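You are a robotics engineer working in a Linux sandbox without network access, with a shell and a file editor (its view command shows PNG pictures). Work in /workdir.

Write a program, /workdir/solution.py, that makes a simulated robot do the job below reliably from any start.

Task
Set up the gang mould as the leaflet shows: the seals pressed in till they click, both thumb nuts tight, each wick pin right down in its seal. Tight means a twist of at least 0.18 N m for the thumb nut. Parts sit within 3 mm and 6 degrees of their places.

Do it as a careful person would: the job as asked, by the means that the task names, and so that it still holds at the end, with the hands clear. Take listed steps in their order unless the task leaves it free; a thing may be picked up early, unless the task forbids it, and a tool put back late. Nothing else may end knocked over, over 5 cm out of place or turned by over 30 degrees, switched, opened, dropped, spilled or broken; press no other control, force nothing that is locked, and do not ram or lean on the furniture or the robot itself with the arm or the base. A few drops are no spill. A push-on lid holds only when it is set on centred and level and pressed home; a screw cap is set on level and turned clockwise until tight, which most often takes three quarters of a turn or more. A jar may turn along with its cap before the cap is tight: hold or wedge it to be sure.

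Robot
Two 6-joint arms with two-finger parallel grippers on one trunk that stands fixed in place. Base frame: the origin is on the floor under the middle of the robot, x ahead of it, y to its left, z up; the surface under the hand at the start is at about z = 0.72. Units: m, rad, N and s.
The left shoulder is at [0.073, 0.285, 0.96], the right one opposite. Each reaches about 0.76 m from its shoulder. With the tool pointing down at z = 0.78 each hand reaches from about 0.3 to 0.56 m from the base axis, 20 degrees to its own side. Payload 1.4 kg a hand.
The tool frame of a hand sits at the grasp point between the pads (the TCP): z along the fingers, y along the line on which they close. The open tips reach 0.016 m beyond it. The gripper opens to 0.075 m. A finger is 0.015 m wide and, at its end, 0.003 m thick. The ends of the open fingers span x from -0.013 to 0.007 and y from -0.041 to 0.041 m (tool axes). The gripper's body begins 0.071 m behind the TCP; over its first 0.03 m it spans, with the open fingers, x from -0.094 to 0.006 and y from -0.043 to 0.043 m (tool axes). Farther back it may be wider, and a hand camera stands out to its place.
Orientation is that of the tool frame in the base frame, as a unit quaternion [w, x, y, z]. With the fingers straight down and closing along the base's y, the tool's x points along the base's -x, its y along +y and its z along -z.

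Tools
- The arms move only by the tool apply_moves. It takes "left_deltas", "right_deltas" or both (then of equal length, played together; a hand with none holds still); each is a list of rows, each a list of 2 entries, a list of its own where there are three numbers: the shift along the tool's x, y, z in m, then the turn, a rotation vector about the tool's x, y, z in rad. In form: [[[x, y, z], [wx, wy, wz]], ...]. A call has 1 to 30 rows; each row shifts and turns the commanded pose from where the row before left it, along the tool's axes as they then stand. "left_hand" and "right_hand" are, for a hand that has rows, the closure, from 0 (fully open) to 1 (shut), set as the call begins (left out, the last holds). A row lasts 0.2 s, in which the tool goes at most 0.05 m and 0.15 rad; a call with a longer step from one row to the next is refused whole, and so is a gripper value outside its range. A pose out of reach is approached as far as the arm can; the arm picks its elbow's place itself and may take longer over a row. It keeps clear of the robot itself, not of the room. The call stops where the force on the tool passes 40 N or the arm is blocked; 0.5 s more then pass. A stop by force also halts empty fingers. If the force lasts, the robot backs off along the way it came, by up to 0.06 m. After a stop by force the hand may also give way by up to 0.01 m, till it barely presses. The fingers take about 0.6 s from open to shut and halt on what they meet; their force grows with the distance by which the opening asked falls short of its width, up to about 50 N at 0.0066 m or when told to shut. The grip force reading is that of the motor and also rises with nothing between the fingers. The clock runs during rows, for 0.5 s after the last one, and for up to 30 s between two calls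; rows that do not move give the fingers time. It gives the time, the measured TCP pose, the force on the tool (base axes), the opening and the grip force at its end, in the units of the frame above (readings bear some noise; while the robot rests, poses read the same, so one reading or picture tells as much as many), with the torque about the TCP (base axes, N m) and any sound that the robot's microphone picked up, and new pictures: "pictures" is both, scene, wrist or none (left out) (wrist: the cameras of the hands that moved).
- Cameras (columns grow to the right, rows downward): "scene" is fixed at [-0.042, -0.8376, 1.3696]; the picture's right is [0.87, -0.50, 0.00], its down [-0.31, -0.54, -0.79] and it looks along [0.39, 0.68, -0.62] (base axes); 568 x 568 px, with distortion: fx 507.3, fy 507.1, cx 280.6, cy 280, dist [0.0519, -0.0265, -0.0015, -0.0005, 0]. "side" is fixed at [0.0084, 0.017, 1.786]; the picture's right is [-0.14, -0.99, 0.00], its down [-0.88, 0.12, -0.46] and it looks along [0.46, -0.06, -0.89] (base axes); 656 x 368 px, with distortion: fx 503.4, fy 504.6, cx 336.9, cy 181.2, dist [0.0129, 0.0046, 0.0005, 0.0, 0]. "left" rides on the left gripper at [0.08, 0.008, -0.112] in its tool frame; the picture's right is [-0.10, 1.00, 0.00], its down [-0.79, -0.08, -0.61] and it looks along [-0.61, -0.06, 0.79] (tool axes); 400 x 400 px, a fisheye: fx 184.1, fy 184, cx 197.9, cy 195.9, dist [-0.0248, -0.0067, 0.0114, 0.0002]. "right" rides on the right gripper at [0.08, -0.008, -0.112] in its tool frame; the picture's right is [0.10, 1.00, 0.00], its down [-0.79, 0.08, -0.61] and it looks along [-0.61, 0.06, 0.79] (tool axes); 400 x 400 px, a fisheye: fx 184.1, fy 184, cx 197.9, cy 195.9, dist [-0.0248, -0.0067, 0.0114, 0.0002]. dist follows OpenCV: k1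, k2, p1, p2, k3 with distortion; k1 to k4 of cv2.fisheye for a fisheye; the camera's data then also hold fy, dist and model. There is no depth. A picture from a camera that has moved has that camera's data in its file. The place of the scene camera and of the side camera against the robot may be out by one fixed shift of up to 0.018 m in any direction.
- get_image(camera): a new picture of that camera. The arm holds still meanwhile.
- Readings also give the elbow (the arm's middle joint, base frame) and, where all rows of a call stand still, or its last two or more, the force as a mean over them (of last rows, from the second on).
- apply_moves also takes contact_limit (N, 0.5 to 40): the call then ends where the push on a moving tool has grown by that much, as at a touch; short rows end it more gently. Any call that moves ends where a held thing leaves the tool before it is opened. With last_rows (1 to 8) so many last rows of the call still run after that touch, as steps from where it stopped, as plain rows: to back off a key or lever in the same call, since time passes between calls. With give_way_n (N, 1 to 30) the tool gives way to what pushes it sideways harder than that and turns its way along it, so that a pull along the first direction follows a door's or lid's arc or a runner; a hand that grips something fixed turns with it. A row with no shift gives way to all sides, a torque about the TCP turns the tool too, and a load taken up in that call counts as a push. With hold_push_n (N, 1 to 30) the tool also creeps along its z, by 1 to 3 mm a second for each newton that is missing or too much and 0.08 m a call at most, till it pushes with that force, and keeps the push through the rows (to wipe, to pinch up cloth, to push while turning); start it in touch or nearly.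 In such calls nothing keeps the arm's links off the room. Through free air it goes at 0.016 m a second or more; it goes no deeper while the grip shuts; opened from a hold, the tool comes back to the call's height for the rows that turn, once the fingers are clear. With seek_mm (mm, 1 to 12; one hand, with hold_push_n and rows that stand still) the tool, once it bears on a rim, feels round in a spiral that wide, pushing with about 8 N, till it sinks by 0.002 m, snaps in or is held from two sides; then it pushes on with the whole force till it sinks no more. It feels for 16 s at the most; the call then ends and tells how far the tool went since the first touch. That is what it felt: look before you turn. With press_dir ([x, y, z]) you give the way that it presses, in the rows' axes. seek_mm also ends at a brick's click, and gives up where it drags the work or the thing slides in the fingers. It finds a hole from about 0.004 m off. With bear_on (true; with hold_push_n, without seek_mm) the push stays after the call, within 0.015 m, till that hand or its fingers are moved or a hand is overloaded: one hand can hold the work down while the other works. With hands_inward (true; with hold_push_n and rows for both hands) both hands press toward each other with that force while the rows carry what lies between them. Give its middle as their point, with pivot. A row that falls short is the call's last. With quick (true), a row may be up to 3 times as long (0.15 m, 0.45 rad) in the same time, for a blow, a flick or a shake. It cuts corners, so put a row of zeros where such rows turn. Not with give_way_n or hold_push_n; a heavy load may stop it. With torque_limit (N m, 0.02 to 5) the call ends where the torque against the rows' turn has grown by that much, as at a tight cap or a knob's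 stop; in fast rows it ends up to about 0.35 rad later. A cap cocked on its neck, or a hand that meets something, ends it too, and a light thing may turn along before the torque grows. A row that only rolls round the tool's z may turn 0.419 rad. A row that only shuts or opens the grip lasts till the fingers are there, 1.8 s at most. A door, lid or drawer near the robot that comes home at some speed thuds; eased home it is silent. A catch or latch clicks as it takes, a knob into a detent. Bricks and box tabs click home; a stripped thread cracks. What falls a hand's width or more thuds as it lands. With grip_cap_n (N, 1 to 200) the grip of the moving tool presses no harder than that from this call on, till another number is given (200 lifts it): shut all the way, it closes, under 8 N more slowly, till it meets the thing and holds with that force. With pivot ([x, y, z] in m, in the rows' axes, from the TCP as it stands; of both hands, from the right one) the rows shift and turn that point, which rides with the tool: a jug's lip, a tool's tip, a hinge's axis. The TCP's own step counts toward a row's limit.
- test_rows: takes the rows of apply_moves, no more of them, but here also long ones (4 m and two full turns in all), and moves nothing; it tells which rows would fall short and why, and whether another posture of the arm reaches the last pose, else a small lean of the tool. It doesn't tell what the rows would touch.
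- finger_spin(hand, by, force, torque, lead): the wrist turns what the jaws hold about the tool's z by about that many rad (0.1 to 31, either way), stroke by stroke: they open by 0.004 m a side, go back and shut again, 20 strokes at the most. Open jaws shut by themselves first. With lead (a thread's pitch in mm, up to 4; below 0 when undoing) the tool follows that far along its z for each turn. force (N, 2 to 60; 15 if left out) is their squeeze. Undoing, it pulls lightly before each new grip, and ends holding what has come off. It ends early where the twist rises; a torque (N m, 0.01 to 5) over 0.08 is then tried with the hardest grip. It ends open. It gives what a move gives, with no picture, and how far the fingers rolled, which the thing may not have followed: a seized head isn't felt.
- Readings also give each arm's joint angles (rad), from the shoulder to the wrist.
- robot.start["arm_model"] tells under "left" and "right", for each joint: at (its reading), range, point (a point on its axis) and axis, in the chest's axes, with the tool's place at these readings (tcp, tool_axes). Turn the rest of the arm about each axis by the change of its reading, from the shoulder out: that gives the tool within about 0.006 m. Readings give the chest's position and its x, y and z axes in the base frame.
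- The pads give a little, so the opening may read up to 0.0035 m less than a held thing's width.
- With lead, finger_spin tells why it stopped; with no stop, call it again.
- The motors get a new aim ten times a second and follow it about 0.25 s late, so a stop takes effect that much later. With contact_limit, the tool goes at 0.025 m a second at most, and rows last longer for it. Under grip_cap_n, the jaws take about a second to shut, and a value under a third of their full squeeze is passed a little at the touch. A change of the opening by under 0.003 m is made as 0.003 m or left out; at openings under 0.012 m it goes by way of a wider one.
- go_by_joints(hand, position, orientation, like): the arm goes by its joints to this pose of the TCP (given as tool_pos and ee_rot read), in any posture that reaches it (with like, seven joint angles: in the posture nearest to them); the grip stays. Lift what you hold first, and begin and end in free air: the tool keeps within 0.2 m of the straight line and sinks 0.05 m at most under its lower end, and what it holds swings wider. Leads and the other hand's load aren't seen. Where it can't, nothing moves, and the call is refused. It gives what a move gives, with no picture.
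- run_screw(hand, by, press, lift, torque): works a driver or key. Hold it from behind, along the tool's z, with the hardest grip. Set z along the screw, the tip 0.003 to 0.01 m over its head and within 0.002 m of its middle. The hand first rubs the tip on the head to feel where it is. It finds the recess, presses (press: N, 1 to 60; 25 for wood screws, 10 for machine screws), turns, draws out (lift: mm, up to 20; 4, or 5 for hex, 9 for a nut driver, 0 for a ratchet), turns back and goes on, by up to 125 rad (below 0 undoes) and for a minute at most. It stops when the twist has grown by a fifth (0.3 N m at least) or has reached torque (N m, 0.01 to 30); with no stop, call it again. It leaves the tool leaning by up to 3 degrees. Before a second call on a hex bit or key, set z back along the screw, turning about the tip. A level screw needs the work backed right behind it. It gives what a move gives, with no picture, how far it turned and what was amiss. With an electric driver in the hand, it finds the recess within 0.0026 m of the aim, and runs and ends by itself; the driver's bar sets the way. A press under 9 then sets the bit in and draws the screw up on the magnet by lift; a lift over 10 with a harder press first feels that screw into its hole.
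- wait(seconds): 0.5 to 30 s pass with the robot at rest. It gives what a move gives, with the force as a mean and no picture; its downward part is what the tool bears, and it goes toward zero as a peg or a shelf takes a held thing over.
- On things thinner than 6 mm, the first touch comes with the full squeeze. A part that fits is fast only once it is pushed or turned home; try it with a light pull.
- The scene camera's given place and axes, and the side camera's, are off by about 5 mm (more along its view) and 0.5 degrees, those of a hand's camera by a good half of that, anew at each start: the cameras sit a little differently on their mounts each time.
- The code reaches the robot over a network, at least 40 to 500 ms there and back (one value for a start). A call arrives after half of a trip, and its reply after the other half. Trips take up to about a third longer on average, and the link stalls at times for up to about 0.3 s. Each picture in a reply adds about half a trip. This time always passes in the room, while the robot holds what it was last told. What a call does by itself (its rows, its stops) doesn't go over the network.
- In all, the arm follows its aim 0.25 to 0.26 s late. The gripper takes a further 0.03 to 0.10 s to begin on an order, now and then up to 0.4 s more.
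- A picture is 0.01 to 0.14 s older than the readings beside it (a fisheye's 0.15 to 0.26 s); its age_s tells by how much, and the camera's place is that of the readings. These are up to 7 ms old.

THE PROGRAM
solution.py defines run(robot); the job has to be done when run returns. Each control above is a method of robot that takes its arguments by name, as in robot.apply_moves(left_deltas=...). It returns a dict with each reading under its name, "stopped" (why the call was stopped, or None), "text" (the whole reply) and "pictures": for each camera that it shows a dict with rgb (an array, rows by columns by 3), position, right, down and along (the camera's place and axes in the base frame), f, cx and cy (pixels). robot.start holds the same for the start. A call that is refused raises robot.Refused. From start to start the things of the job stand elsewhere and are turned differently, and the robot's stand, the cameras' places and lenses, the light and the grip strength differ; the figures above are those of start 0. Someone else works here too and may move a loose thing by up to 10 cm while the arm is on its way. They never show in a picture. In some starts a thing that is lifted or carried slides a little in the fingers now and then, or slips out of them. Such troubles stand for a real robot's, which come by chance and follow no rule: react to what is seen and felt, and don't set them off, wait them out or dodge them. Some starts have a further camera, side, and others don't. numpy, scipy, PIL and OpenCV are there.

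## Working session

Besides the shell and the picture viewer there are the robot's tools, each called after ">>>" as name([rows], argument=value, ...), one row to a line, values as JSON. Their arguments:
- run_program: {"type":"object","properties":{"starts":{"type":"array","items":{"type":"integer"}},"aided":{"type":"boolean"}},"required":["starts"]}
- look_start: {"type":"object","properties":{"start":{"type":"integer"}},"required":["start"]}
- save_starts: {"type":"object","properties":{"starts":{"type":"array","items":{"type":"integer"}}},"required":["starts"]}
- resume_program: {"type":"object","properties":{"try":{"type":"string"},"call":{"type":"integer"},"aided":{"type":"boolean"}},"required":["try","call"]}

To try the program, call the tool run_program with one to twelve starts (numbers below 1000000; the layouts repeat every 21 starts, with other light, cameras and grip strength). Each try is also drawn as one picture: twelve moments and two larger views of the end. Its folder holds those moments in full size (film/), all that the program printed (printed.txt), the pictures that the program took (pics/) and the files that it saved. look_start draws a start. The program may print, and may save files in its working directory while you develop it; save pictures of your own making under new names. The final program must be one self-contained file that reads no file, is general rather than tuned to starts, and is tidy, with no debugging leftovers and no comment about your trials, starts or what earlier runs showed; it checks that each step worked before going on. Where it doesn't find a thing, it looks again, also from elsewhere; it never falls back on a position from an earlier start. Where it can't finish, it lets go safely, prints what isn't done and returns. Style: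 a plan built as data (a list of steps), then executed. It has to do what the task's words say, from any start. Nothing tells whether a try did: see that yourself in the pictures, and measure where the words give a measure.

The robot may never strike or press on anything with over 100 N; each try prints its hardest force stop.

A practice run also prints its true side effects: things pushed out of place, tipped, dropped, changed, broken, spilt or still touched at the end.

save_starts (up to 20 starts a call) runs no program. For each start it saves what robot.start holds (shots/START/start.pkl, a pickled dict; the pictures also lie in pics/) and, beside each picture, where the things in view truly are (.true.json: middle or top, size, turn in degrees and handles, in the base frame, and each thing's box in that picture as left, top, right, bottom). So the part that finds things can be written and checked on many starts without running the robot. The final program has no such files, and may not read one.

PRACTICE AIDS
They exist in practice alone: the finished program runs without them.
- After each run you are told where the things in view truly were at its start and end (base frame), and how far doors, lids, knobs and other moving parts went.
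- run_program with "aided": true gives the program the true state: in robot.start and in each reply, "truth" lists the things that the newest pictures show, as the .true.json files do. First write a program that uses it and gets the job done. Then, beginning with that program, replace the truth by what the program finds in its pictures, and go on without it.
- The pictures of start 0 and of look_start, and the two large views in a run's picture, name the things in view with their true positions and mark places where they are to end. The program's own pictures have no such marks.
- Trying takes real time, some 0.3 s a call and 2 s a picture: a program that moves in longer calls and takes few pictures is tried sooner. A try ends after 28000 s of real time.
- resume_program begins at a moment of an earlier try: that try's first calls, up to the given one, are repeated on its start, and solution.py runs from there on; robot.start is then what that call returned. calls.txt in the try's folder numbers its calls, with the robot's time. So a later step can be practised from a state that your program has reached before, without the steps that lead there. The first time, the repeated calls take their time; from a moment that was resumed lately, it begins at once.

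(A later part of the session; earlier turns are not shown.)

View /workdir/tmp/a.png

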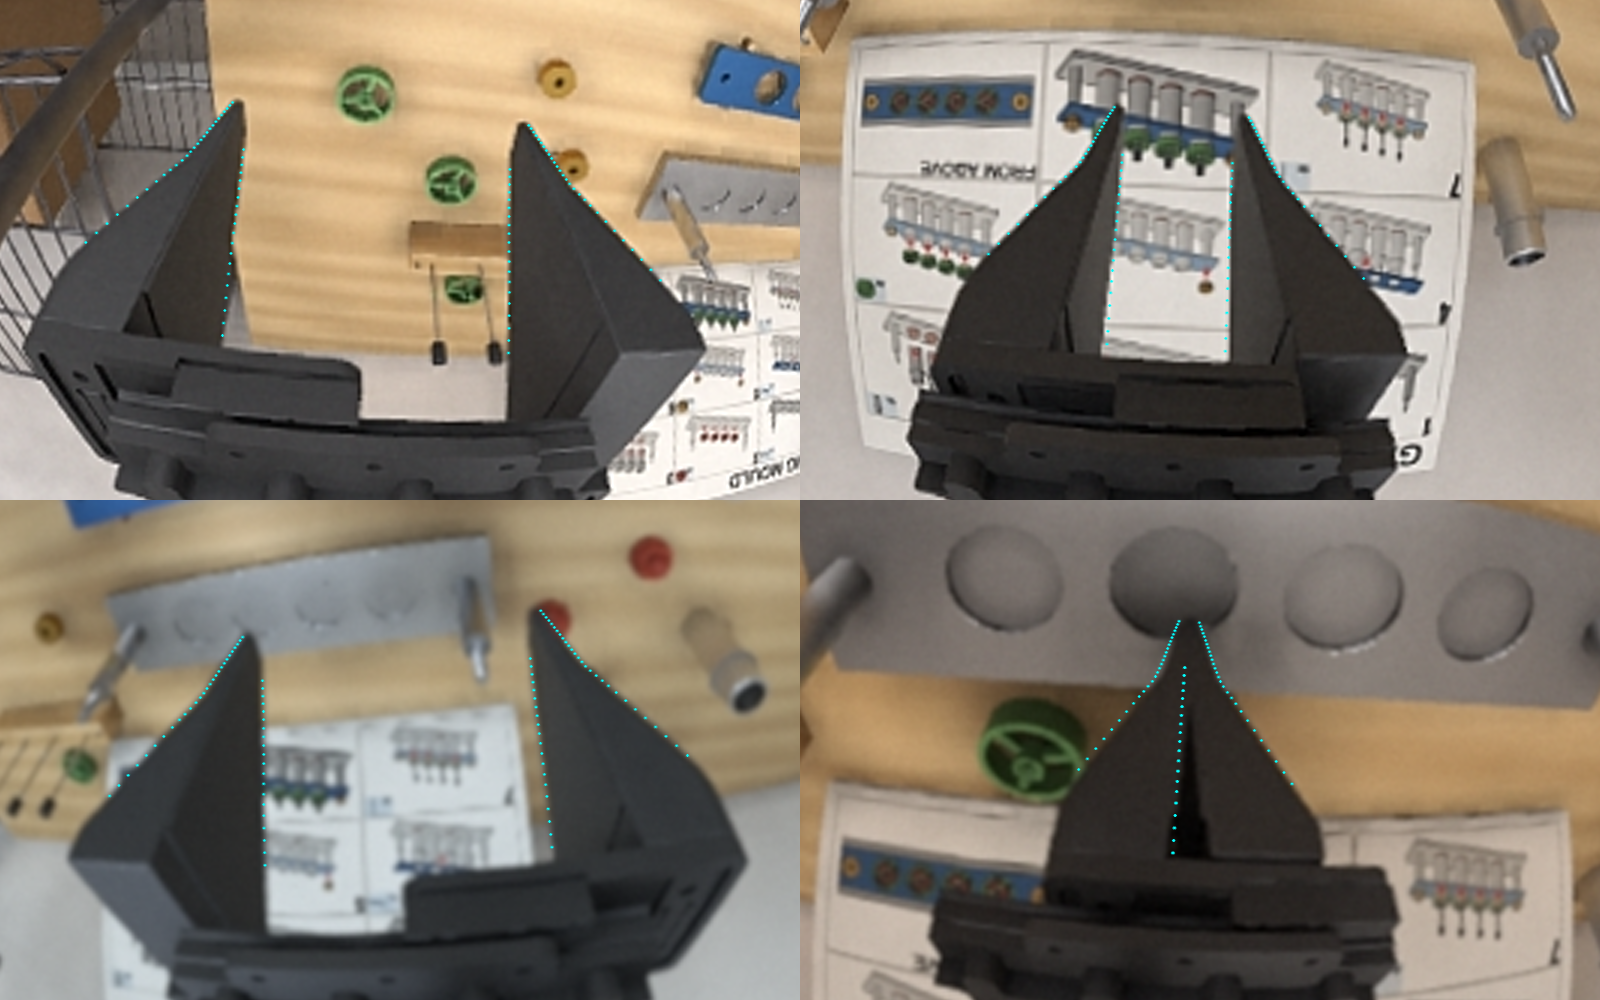

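```bash
cd /workdir; ls; cat src/kin.py src/cam.py src/exp_common.py
```

```text
pics
runs
shots
solution.py
src
start0
tmp
import numpy as np
from scipy.spatial.transform import Rotation as Rot
SH={'left':np.array([0.06,0.3,0.96]),'right':np.array([0.06,-0.3,0.96])}
L1=0.264; L2=np.hypot(0.245,0.06); B2=np.arctan2(0.06,0.245)
LIM=np.array([[-2.58,3.02],[-1.536,2.059],[0.035,3.054],[-1.536,1.536],[0.035,3.107],[-2.059,2.059]])
def Rz(a): c,s=np.cos(a),np.sin(a); return np.array([[c,-s,0],[s,c,0],[0,0,1]])
def Ry(a): c,s=np.cos(a),np.sin(a); return np.array([[c,0,s],[0,1,0],[-s,0,c]])
def Rx(a): c,s=np.cos(a),np.sin(a); return np.array([[1,0,0],[0,c,-s],[0,s,c]])
DOWN=np.diag([-1.,1,-1])
def ori(yaw,pitch=0,roll=0):
    return Rz(yaw)@Ry(-pitch)@Rx(roll)@DOWN
def ik(h,p,R):
    W=p-0.044*R[:,0]-0.1663*R[:,2]-SH[h]
    az=np.arctan2(W[1],W[0]); Q=Rz(-az)@R; z=Q[:,2]
    ph=np.arctan2(z[0],-z[2]); side=np.arcsin(np.clip(z[1],-1,1))
    r=np.hypot(W[0],W[1])-0.074*np.sin(ph)-0.02; zz=W[2]+0.074*np.cos(ph)
    D=np.hypot(r,zz)
    c=(D*D-L1*L1-L2*L2)/(2*L1*L2)
    if abs(c)>1: return None,D
    e=np.arccos(c)
    q2=np.arctan2(r,zz)-np.arctan2(L2*np.sin(e),L1+L2*np.cos(e))
    q4=e+B2
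    q5=np.pi-q2-q4-ph
    M=(Ry(-ph)@Rx(side)@DOWN).T@Q
    q7=np.arctan2(M[1,0],M[0,0])
    s=-1 if h=='left' else 1
    return np.array([s*az,q2,q4,q5,np.pi/2-s*side,s*q7]),D
def ok(h,p,R,m=0.05,Dmax=0.505):
    q,D=ik(h,p,R)
    return q is not None and D<Dmax and np.all(q>LIM[:,0]+m) and np.all(q<LIM[:,1]-m)
def chain(h,q):
    """joint points, axes, TCP, tool axes"""
    s=-1 if h=='left' else 1
    R=Rz(s*q[0]); P=[SH[h].copy()]; A=[s*R[:,2]]
    p=SH[h]+R@[.02,0,0]; P.append(p); A.append(R[:,1]); R=R@Ry(q[1])
    p=p+R@[0,0,L1]; P.append(p); A.append(R[:,1]); R=R@Ry(q[2]-np.pi/2)
    p=p+R@[.245,0,.06]; P.append(p); A.append(R[:,1]); R=R@Ry(q[3]-np.pi/2)
    p=p+R@[0,0,-.074]; P.append(p); A.append(-s*R[:,0]); R=R@Rx(-s*(q[4]-np.pi/2))
    P.append(p); A.append(-s*R[:,2]); R=R@Rz(-s*q[5])@DOWN
    return np.array(P),np.array(A),p+R@[.044,0,.1663],R
import cv2
class Cam:
    """pose (R: columns right, down, along) and lens"""
    def __init__(s,pic):
        s.rgb=pic.get('rgb'); s.p=np.array(pic['position'],float)
        R=np.array([pic['right'],pic['down'],pic['along']],float).T
        u,_,v=np.linalg.svd(R); s.R=u@v
        s.f=np.array([pic['f'],pic.get('fy',pic['f'])]); s.c=np.array([pic['cx'],pic['cy']])
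        s.k=np.array(pic.get('dist',[0]*5),float); s.fish=pic.get('model')=='fisheye'
    def pix(s,X):
        x,y,z=X[...,0],X[...,1],X[...,2]; k=s.k
        if s.fish:
            r=np.hypot(x,y)+1e-12; t=np.arctan2(r,z); t2=t*t
            g=t*(1+t2*(k[0]+t2*(k[1]+t2*(k[2]+t2*k[3]))))/r
            return np.stack([x*g,y*g],-1)*s.f+s.c
        x=x/z;y=y/z;r2=x*x+y*y; g=1+r2*(k[0]+r2*(k[1]+r2*k[4]))
        return np.stack([x*g+2*k[2]*x*y+k[3]*(r2+2*x*x),y*g+k[2]*(r2+2*y*y)+2*k[3]*x*y],-1)*s.f+s.c
    def proj(s,P): return s.pix((np.asarray(P,float)-s.p)@s.R)
    def dirs(s,uv):
        d=(np.asarray(uv,float)-s.c)/s.f; k=s.k
        if s.fish:
            r=np.linalg.norm(d,axis=-1)+1e-12; t=r.copy()
            for _ in range(8):
                t2=t*t; t=r/(1+t2*(k[0]+t2*(k[1]+t2*(k[2]+t2*k[3]))))
            return np.concatenate([d*(np.sin(t)/r)[...,None],np.cos(t)[...,None]],-1)
        u=cv2.undistortPoints(d.reshape(-1,1,2),np.eye(3),k).reshape(d.shape)
        v=np.concatenate([u,np.ones(d.shape[:-1]+(1,))],-1)
        return v/np.linalg.norm(v,axis=-1,keepdims=True)
    def ray(s,uv): return s.dirs(uv)@s.R.T
    def onz(s,uv,z):
        d=s.ray(uv); return s.p+d*((z-s.p[2])/d[...,2])[...,None]
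    def warp(s,P,interp=cv2.INTER_CUBIC):
        uv=s.proj(P).astype(np.float32); return cv2.remap(s.rgb,uv[...,0],uv[...,1],interp)
import pickle, time, os
LOG=[]
class Rec:
    def __init__(s,robot):
        s.r=robot; s.last=robot.start; s.cmd={}
        for h in ('left','right'): s.cmd[h]=s.pose(h)
        s.log('start',{},robot.start)
    def log(s,name,kw,r):
        LOG.append((name,kw,{k:v for k,v in r.items()},{h:(s.cmd[h][0].copy(),s.cmd[h][1].copy()) for h in s.cmd}))
    def pose(s,h):
        q=s.last[h+'_ee_rot']
        return np.array(s.last[h+'_tool_pos']),Rot.from_quat([q[1],q[2],q[3],q[0]]).as_matrix()
    def call(s,name,**kw):
        r=getattr(s.r,name)(**kw)
        if 'left_tool_pos' in r or 'right_tool_pos' in r: s.last={**s.last,**r}
        s.log(name,kw,r); return r
    def go(s,h,p,R,step=0.03,rstep=0.12,rest=2,grip=None,verbose=True,**kw):
        p=np.array(p,float); p0,R0=s.cmd[h]
        w=Rot.from_matrix(R0.T@R).as_rotvec()
        n=max(1,int(np.ceil(max(np.linalg.norm(p-p0)/step,np.linalg.norm(w)/rstep))))
        rows=[]
        for i in range(n):
            Ri=R0@Rot.from_rotvec(w*i/n).as_matrix()
            rows.append([(Ri.T@(p-p0)/n).tolist(),(w/n).tolist()])
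        rows+=[[[0,0,0],[0,0,0]]]*rest
        s.cmd[h]=(p,R)
        if grip is not None: kw[h+'_hand']=grip
        while rows:
            k=dict(kw)
            if len(rows)>30: k.pop('pictures',None)
            r=s.call('apply_moves',**{h+'_deltas':rows[:30]},**k); rows=rows[30:]
        pm,Rm=s.pose(h)
        if verbose: print(h,'cmd',p.round(4),'err',((pm-p)*1000).round(1),np.degrees(Rot.from_matrix(Rm@R.T).as_rotvec()).round(1),'F',r[h+'_wrist_force'],'w',r[h+'_gripper_width'],r['stopped'],'t',r['clock'],flush=True)
        return r
    def save(s):
        pickle.dump(LOG,open('log.pkl','wb'))
D=np.radians
```

```bash
cd /workdir; cat tmp/lib.py tmp/edge.py tmp/g1.py; ls tmp runs
```

```text
import pickle,json,glob,os,sys
exec(open('/workdir/src/kin.py').read()); exec(open('/workdir/src/cam.py').read())
from PIL import Image
np.set_printoptions(precision=4,suppress=True,linewidth=200)
def load(f):
    j=json.load(open(f.replace('.png','.json'))); j['rgb']=np.array(Image.open(f).convert('RGB')); return Cam(j)
def save(a,f='/workdir/tmp/a.png'): Image.fromarray(np.clip(a,0,255).astype(np.uint8)).save(f)
def pinhole(c,target,fov=60,n=900,up=(0,0,1)):
    z=np.array(target,float)-c.p; z/=np.linalg.norm(z); x=np.cross(z,up); x/=np.linalg.norm(x); y=np.cross(z,x)
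    t=np.tan(np.radians(fov/2))*np.linspace(-1,1,n)
    return c.warp(c.p+z+t[None,:,None]*x+t[:,None,None]*y,cv2.INTER_LANCZOS4)
def pics_of(run):
    out=[]
    L=pickle.load(open(run+'/log.pkl','rb')); last={}
    for n,kw,r,cmd in L:
        last={**last,**{k:v for k,v in r.items() if k!='pictures'}}
        for cn,p in r.get('pictures',{}).items():
            c=Cam(p); c.name=cn; c.read=dict(last); c.cmd=cmd; out.append(c)
    return out
def truth_of(run):
    L=pickle.load(open(run+'/log.pkl','rb')); T=L[0][2]['truth']
    return T['things'] if isinstance(T,dict) else T
def up(a,k): return cv2.resize(a,None,fx=k,fy=k,interpolation=cv2.INTER_CUBIC)
def tile(ims,cols):
    h=max(i.shape[0] for i in ims); w=max(i.shape[1] for i in ims); rows=(len(ims)+cols-1)//cols
    W=np.zeros((rows*h,cols*w,3),np.uint8)
    for k,i in enumerate(ims): W[k//cols*h:k//cols*h+i.shape[0],k%cols*w:k%cols*w+i.shape[1]]=i
    return W
exec(open('/workdir/tmp/lib.py').read())
from scipy.ndimage import gaussian_filter1d
from scipy.optimize import least_squares
Z=np.array([0,0,1.])
def circle(c,r,n=32,out=1,a0=0,a1=2*np.pi):
    a=a0+(np.arange(n)+.5)/n*(a1-a0); u=np.c_[np.cos(a),np.sin(a),0*a]
    return np.stack([np.array(c)+r*u,np.cross(Z,u),out*u],1)
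def line(a,b,out,n):
    a,b=np.array(a,float),np.array(b,float); t=(np.arange(n)+.5)/n
    return np.stack([a+t[:,None]*(b-a),np.tile((b-a)/np.linalg.norm(b-a),(n,1)),np.tile(out,(n,1))],1)
def rect(hx,hy,z,step=.006,m=.006):
    ny=int(2*.15/step); nx=int(.05/step)
    return np.concatenate([line([s*hx,-hy+m,z],[s*hx,hy-m,z],[s,0,0],ny) for s in(-1,1)]+[line([-hx+m,s*hy,z],[hx-m,s*hy,z],[0,s,0],nx) for s in(-1,1)])
def frame2(c,E):
    uv=c.proj(E[:,0]); t=c.proj(E[:,0]+1e-4*E[:,1])-uv; t/=np.linalg.norm(t,axis=1,keepdims=True)+1e-12
    n=np.c_[-t[:,1],t[:,0]]; o=c.proj(E[:,0]+1e-4*E[:,2])-uv
    return uv,t,n*np.sign((n*o).sum(1))[:,None]
def profiles(c,uv,t,n,reach,step=.5):
    s=np.arange(-reach,reach+1e-6,step)
    if not hasattr(c,'fl'): c.fl=c.rgb.astype(np.float32)
    acc=0
    for k in(-1,0,1):
        q=(uv[:,None]+s[None,:,None]*n[:,None]+k*t[:,None]).astype(np.float32)
        acc=acc+cv2.remap(c.fl,q[...,0],q[...,1],cv2.INTER_CUBIC,borderMode=cv2.BORDER_REPLICATE)/3
    return s,acc
def draw(c,E,k=3,img=None,col=(0,255,255)):
    im=up(c.rgb,k) if img is None else img
    for u in (c.proj(E[:,0] if E.ndim==3 else E)+.5)*k-.5:
        if np.all(np.abs(u)<1e4): cv2.circle(im,(int(round(u[0]*16)),int(round(u[1]*16))),12,col,-1,cv2.LINE_AA,4)
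    return im
def moved(c,d):
    import copy; e=copy.copy(c); e.p=c.p+d[:3]; e.R=Rot.from_rotvec(d[3:]).as_matrix()@c.R; return e
def gripmask(c):
    g=cv2.GaussianBlur(c.rgb,(0,0),1).astype(int); m=((g.max(2)<105)&(g.max(2)-g.min(2)<22)).astype(np.uint8)
    m=cv2.morphologyEx(m,cv2.MORPH_OPEN,np.ones((3,3),np.uint8))
    n,l=cv2.connectedComponents(m); m=(l==l[370,200])|(l==l[2,2])
    return cv2.dilate(m.astype(np.uint8),np.ones((7,7),np.uint8))>0
def inview(c,uv):
    i=np.clip(np.round(uv).astype(int),0,399)
    if not hasattr(c,'mask'): c.mask=gripmask(c)
    return ~c.mask[i[:,1],i[:,0]]&(np.linalg.norm(uv-c.c,axis=1)<193)
def respond(c,E,W,reach):
    uv,t,n=frame2(c,E); s,pr=profiles(c,uv,t,n,reach)
    g=-gaussian_filter1d(pr,1.2,axis=1,order=1)*2
    r=np.where(np.abs(W).sum(1)[:,None]>0,np.einsum('nsc,nc->ns',g,W),np.linalg.norm(g,axis=2))
    r[~inview(c,uv)]=0
    return uv,n,s,r
def peaks(s,r,sig):
    pk=np.zeros_like(r); m=(r[:,1:-1]>r[:,:-2])&(r[:,1:-1]>=r[:,2:])&(r[:,1:-1]>2); pk[:,1:-1]=np.where(m,r[:,1:-1],0)
    j=np.argmax(np.sqrt(pk)*np.exp(-s**2/2/sig**2),1); i=np.arange(len(r)); j=np.clip(j,1,len(s)-2)
    a,b,d=r[i,j-1],r[i,j],r[i,j+1]
    return s[j]+.25*(a-d)/np.minimum(a-2*b+d,-1e-6)*(pk[i,j]>0),pk[i,j]
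def fitpose(c,model,sigs=(12,8,5,3,2,1.5,1,1),prior=(.01,.06)):
    d=np.zeros(6); P=np.diag([prior[0]**-2]*3+[prior[1]**-2]*3)
    for sig in sigs:
        e=moved(c,d); E,W=model(e,sig); uv,n,s,r=respond(e,E,W,max(4,2.5*sig)); c.mask=e.mask; c.fl=e.fl
        off,st=peaks(s,r,sig)
        J=np.stack([((moved(c,d+1e-5*np.eye(6)[k]).proj(E[:,0])-uv)*n).sum(1)/1e-5 for k in range(6)],1)
        dd=np.zeros(6)
        for it in range(6):
            res=off-J@dd; w=st/(st+6)/(1+(res/(sig*.4))**2)**2/(sig*.5)**2
            dd=np.linalg.solve(J.T@(J*w[:,None])+P,J.T@(w*off)-P@d)
        d=d+dd
    res=off-J@dd
    return d,(st>0).sum(),((st>0)&(np.abs(res)<.6)).sum()
BLUE=np.array([-1,0,1.])/2**.5; GREY=np.array([-1,0,1.])/2**.5
def profile(c,xy,z0,z1,hw,k=8,grid=.005):
    v=np.r_[np.array(xy)-c.p[:2],0]; v/=np.linalg.norm(v); u=np.cross(v,Z)
    a=np.arange(-hw,hw,.001/k); z=np.arange(z1,z0,-.001/k)
    im=c.warp(np.r_[xy,0]+a[None,:,None]*u+z[:,None,None]*Z).copy()
    for zz in np.arange(np.ceil(z0/grid)*grid,z1,grid):
        y=int((z1-zz)*1000*k); cv2.line(im,(0,y),(10,y),(255,255,0)); cv2.putText(im,'%d'%round(zz*1000),(12,y+4),0,.35,(255,255,0))
        for x in np.arange(-np.floor(hw/grid)*grid,hw,grid): cv2.circle(im,(int((x+hw)*1000*k),y),1,(0,255,255) if abs(x)>1e-6 else (255,0,0),-1)
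    return im
def posed(run):
    C=[c for c in pics_of(run)[4:-5] if c.fish]; g,PS=pickle.load(open(run+'/poses2.pkl','rb'))
    for c,(p,R) in zip(C,PS): c.p0,c.R0=c.p,c.R; c.p,c.R=p,R
    return C,g
exec(open('/workdir/tmp/edge.py').read())
names=['px','py','pyaw','phx','phy','pr','pitch','bx','by','byaw','bz','bhx','bhy','br','sr','sy']
def geom(g,cp):
    g=dict(zip(names,g))
    def put(E,x,y,a): 
        E=E@Rz(a).T; E[:,0]+=[x,y,0]; return E
    ys=(np.arange(4)-1.5)*g['pitch']
    A=put(np.concatenate([rect(g['phx'],g['phy'],.74)]+[circle([0,y,.74],g['pr'],20,-1) for y in ys]+[circle([0,s*g['sy'],.74],g['sr'],6,-1) for s in(-1,1)]),g['px'],g['py'],g['pyaw'])
    B=put(rect(g['bhx'],g['bhy'],g['bz']),g['bx'],g['by'],g['byaw'])
    C=put(np.concatenate([circle([0,y,g['bz']],g['br'],24,-1) for y in ys]),g['bx'],g['by'],g['byaw'])
    facing=((cp-A[:,0])*A[:,2]).sum(1)>0
    E=np.concatenate([A,B,C]); W=np.r_[np.tile(BLUE,(len(A),1)),np.tile(GREY,(len(B),1)),np.zeros((len(C),3))]
    kind=np.r_[np.where(facing,1,0),2+(((cp-B[:,0])*B[:,2]).sum(1)>0),4+(((cp-C[:,0])*C[:,2]).sum(1)>0)]
    return E,W,kind
def g0(run):
    pl=[t for t in truth_of(run) if t['name']=='clamp plate'][0]['centre']
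    return np.array([pl[0],pl[1],0,.028,.158,.0205,.054,pl[0]+.135,pl[1],0,.732,.04,.158,.0195,.0045,.14])
def coarse(c,g):
    E,W,k=geom(g,c.p); m=(k==0)|(k==2)|(k==3); E,W=E[m],W[m]
    ch=cv2.GaussianBlur(c.rgb.astype(np.float32)@BLUE.astype(np.float32),(0,0),2); gy,gx=np.gradient(ch)
    c.mask=gripmask(c); gx[c.mask]=0; gy[c.mask]=0
    best=(-1e9,None)
    for a in np.radians(np.arange(-7,7.1,1)):
        for b in np.radians(np.arange(-7,7.1,1)):
            d=np.r_[0,0,0,c.R@[a,b,0]]; uv,t,n=frame2(moved(c,d),E); i=np.clip(np.round(uv).astype(int),0,399)
            sc=np.tanh(-(gx[i[:,1],i[:,0]]*n[:,0]+gy[i[:,1],i[:,0]]*n[:,1])/5).sum()
            if sc>best[0]: best=(sc,d)
    return best[1]
if __name__=='__main__':
  for run in ['runs/004_start26','runs/004_start9','runs/004_start7']:
    g=g0(run); out=[]; ims=[]
    def model(e,sig):
        E,W,k=geom(g,e.p); m=(k!=1)&((k<4)|(sig<2.5)); return E[m],W[m]
    for c in [c for c in pics_of(run)[4:-5] if c.fish]:
        d0=coarse(c,g); e=moved(c,d0)
        d,n,good=fitpose(e,model,(6,5,4,3,2,1.5,1,1)); e=moved(e,d)
        out.append((c,e,n,good))
        print(c.name[0],n,good,((e.p-c.p)*1000).round(1),np.degrees(Rot.from_matrix(e.R@c.R.T).as_rotvec()).round(1),end=' | ') if run[-1]=='9' else 0
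        ims.append(draw(e,model(e,1)[0],2))
    pickle.dump([(e.p,e.R,n,good) for c,e,n,good in out],open(run+'/poses.pkl','wb'))
    if run[-1]=='9': save(tile([ims[i] for i in(0,5,18,22,30,39)],3))
runs:
003_start1
004_start26
004_start7
004_start9
005_start9

tmp:
a.png
b.png
edge.py
f1.py
f2.py
g1.py
g2.py
g3.py
k1.py
kin0.py
lib.py
s0.png
s1.png
sheet.py
truth.py
```

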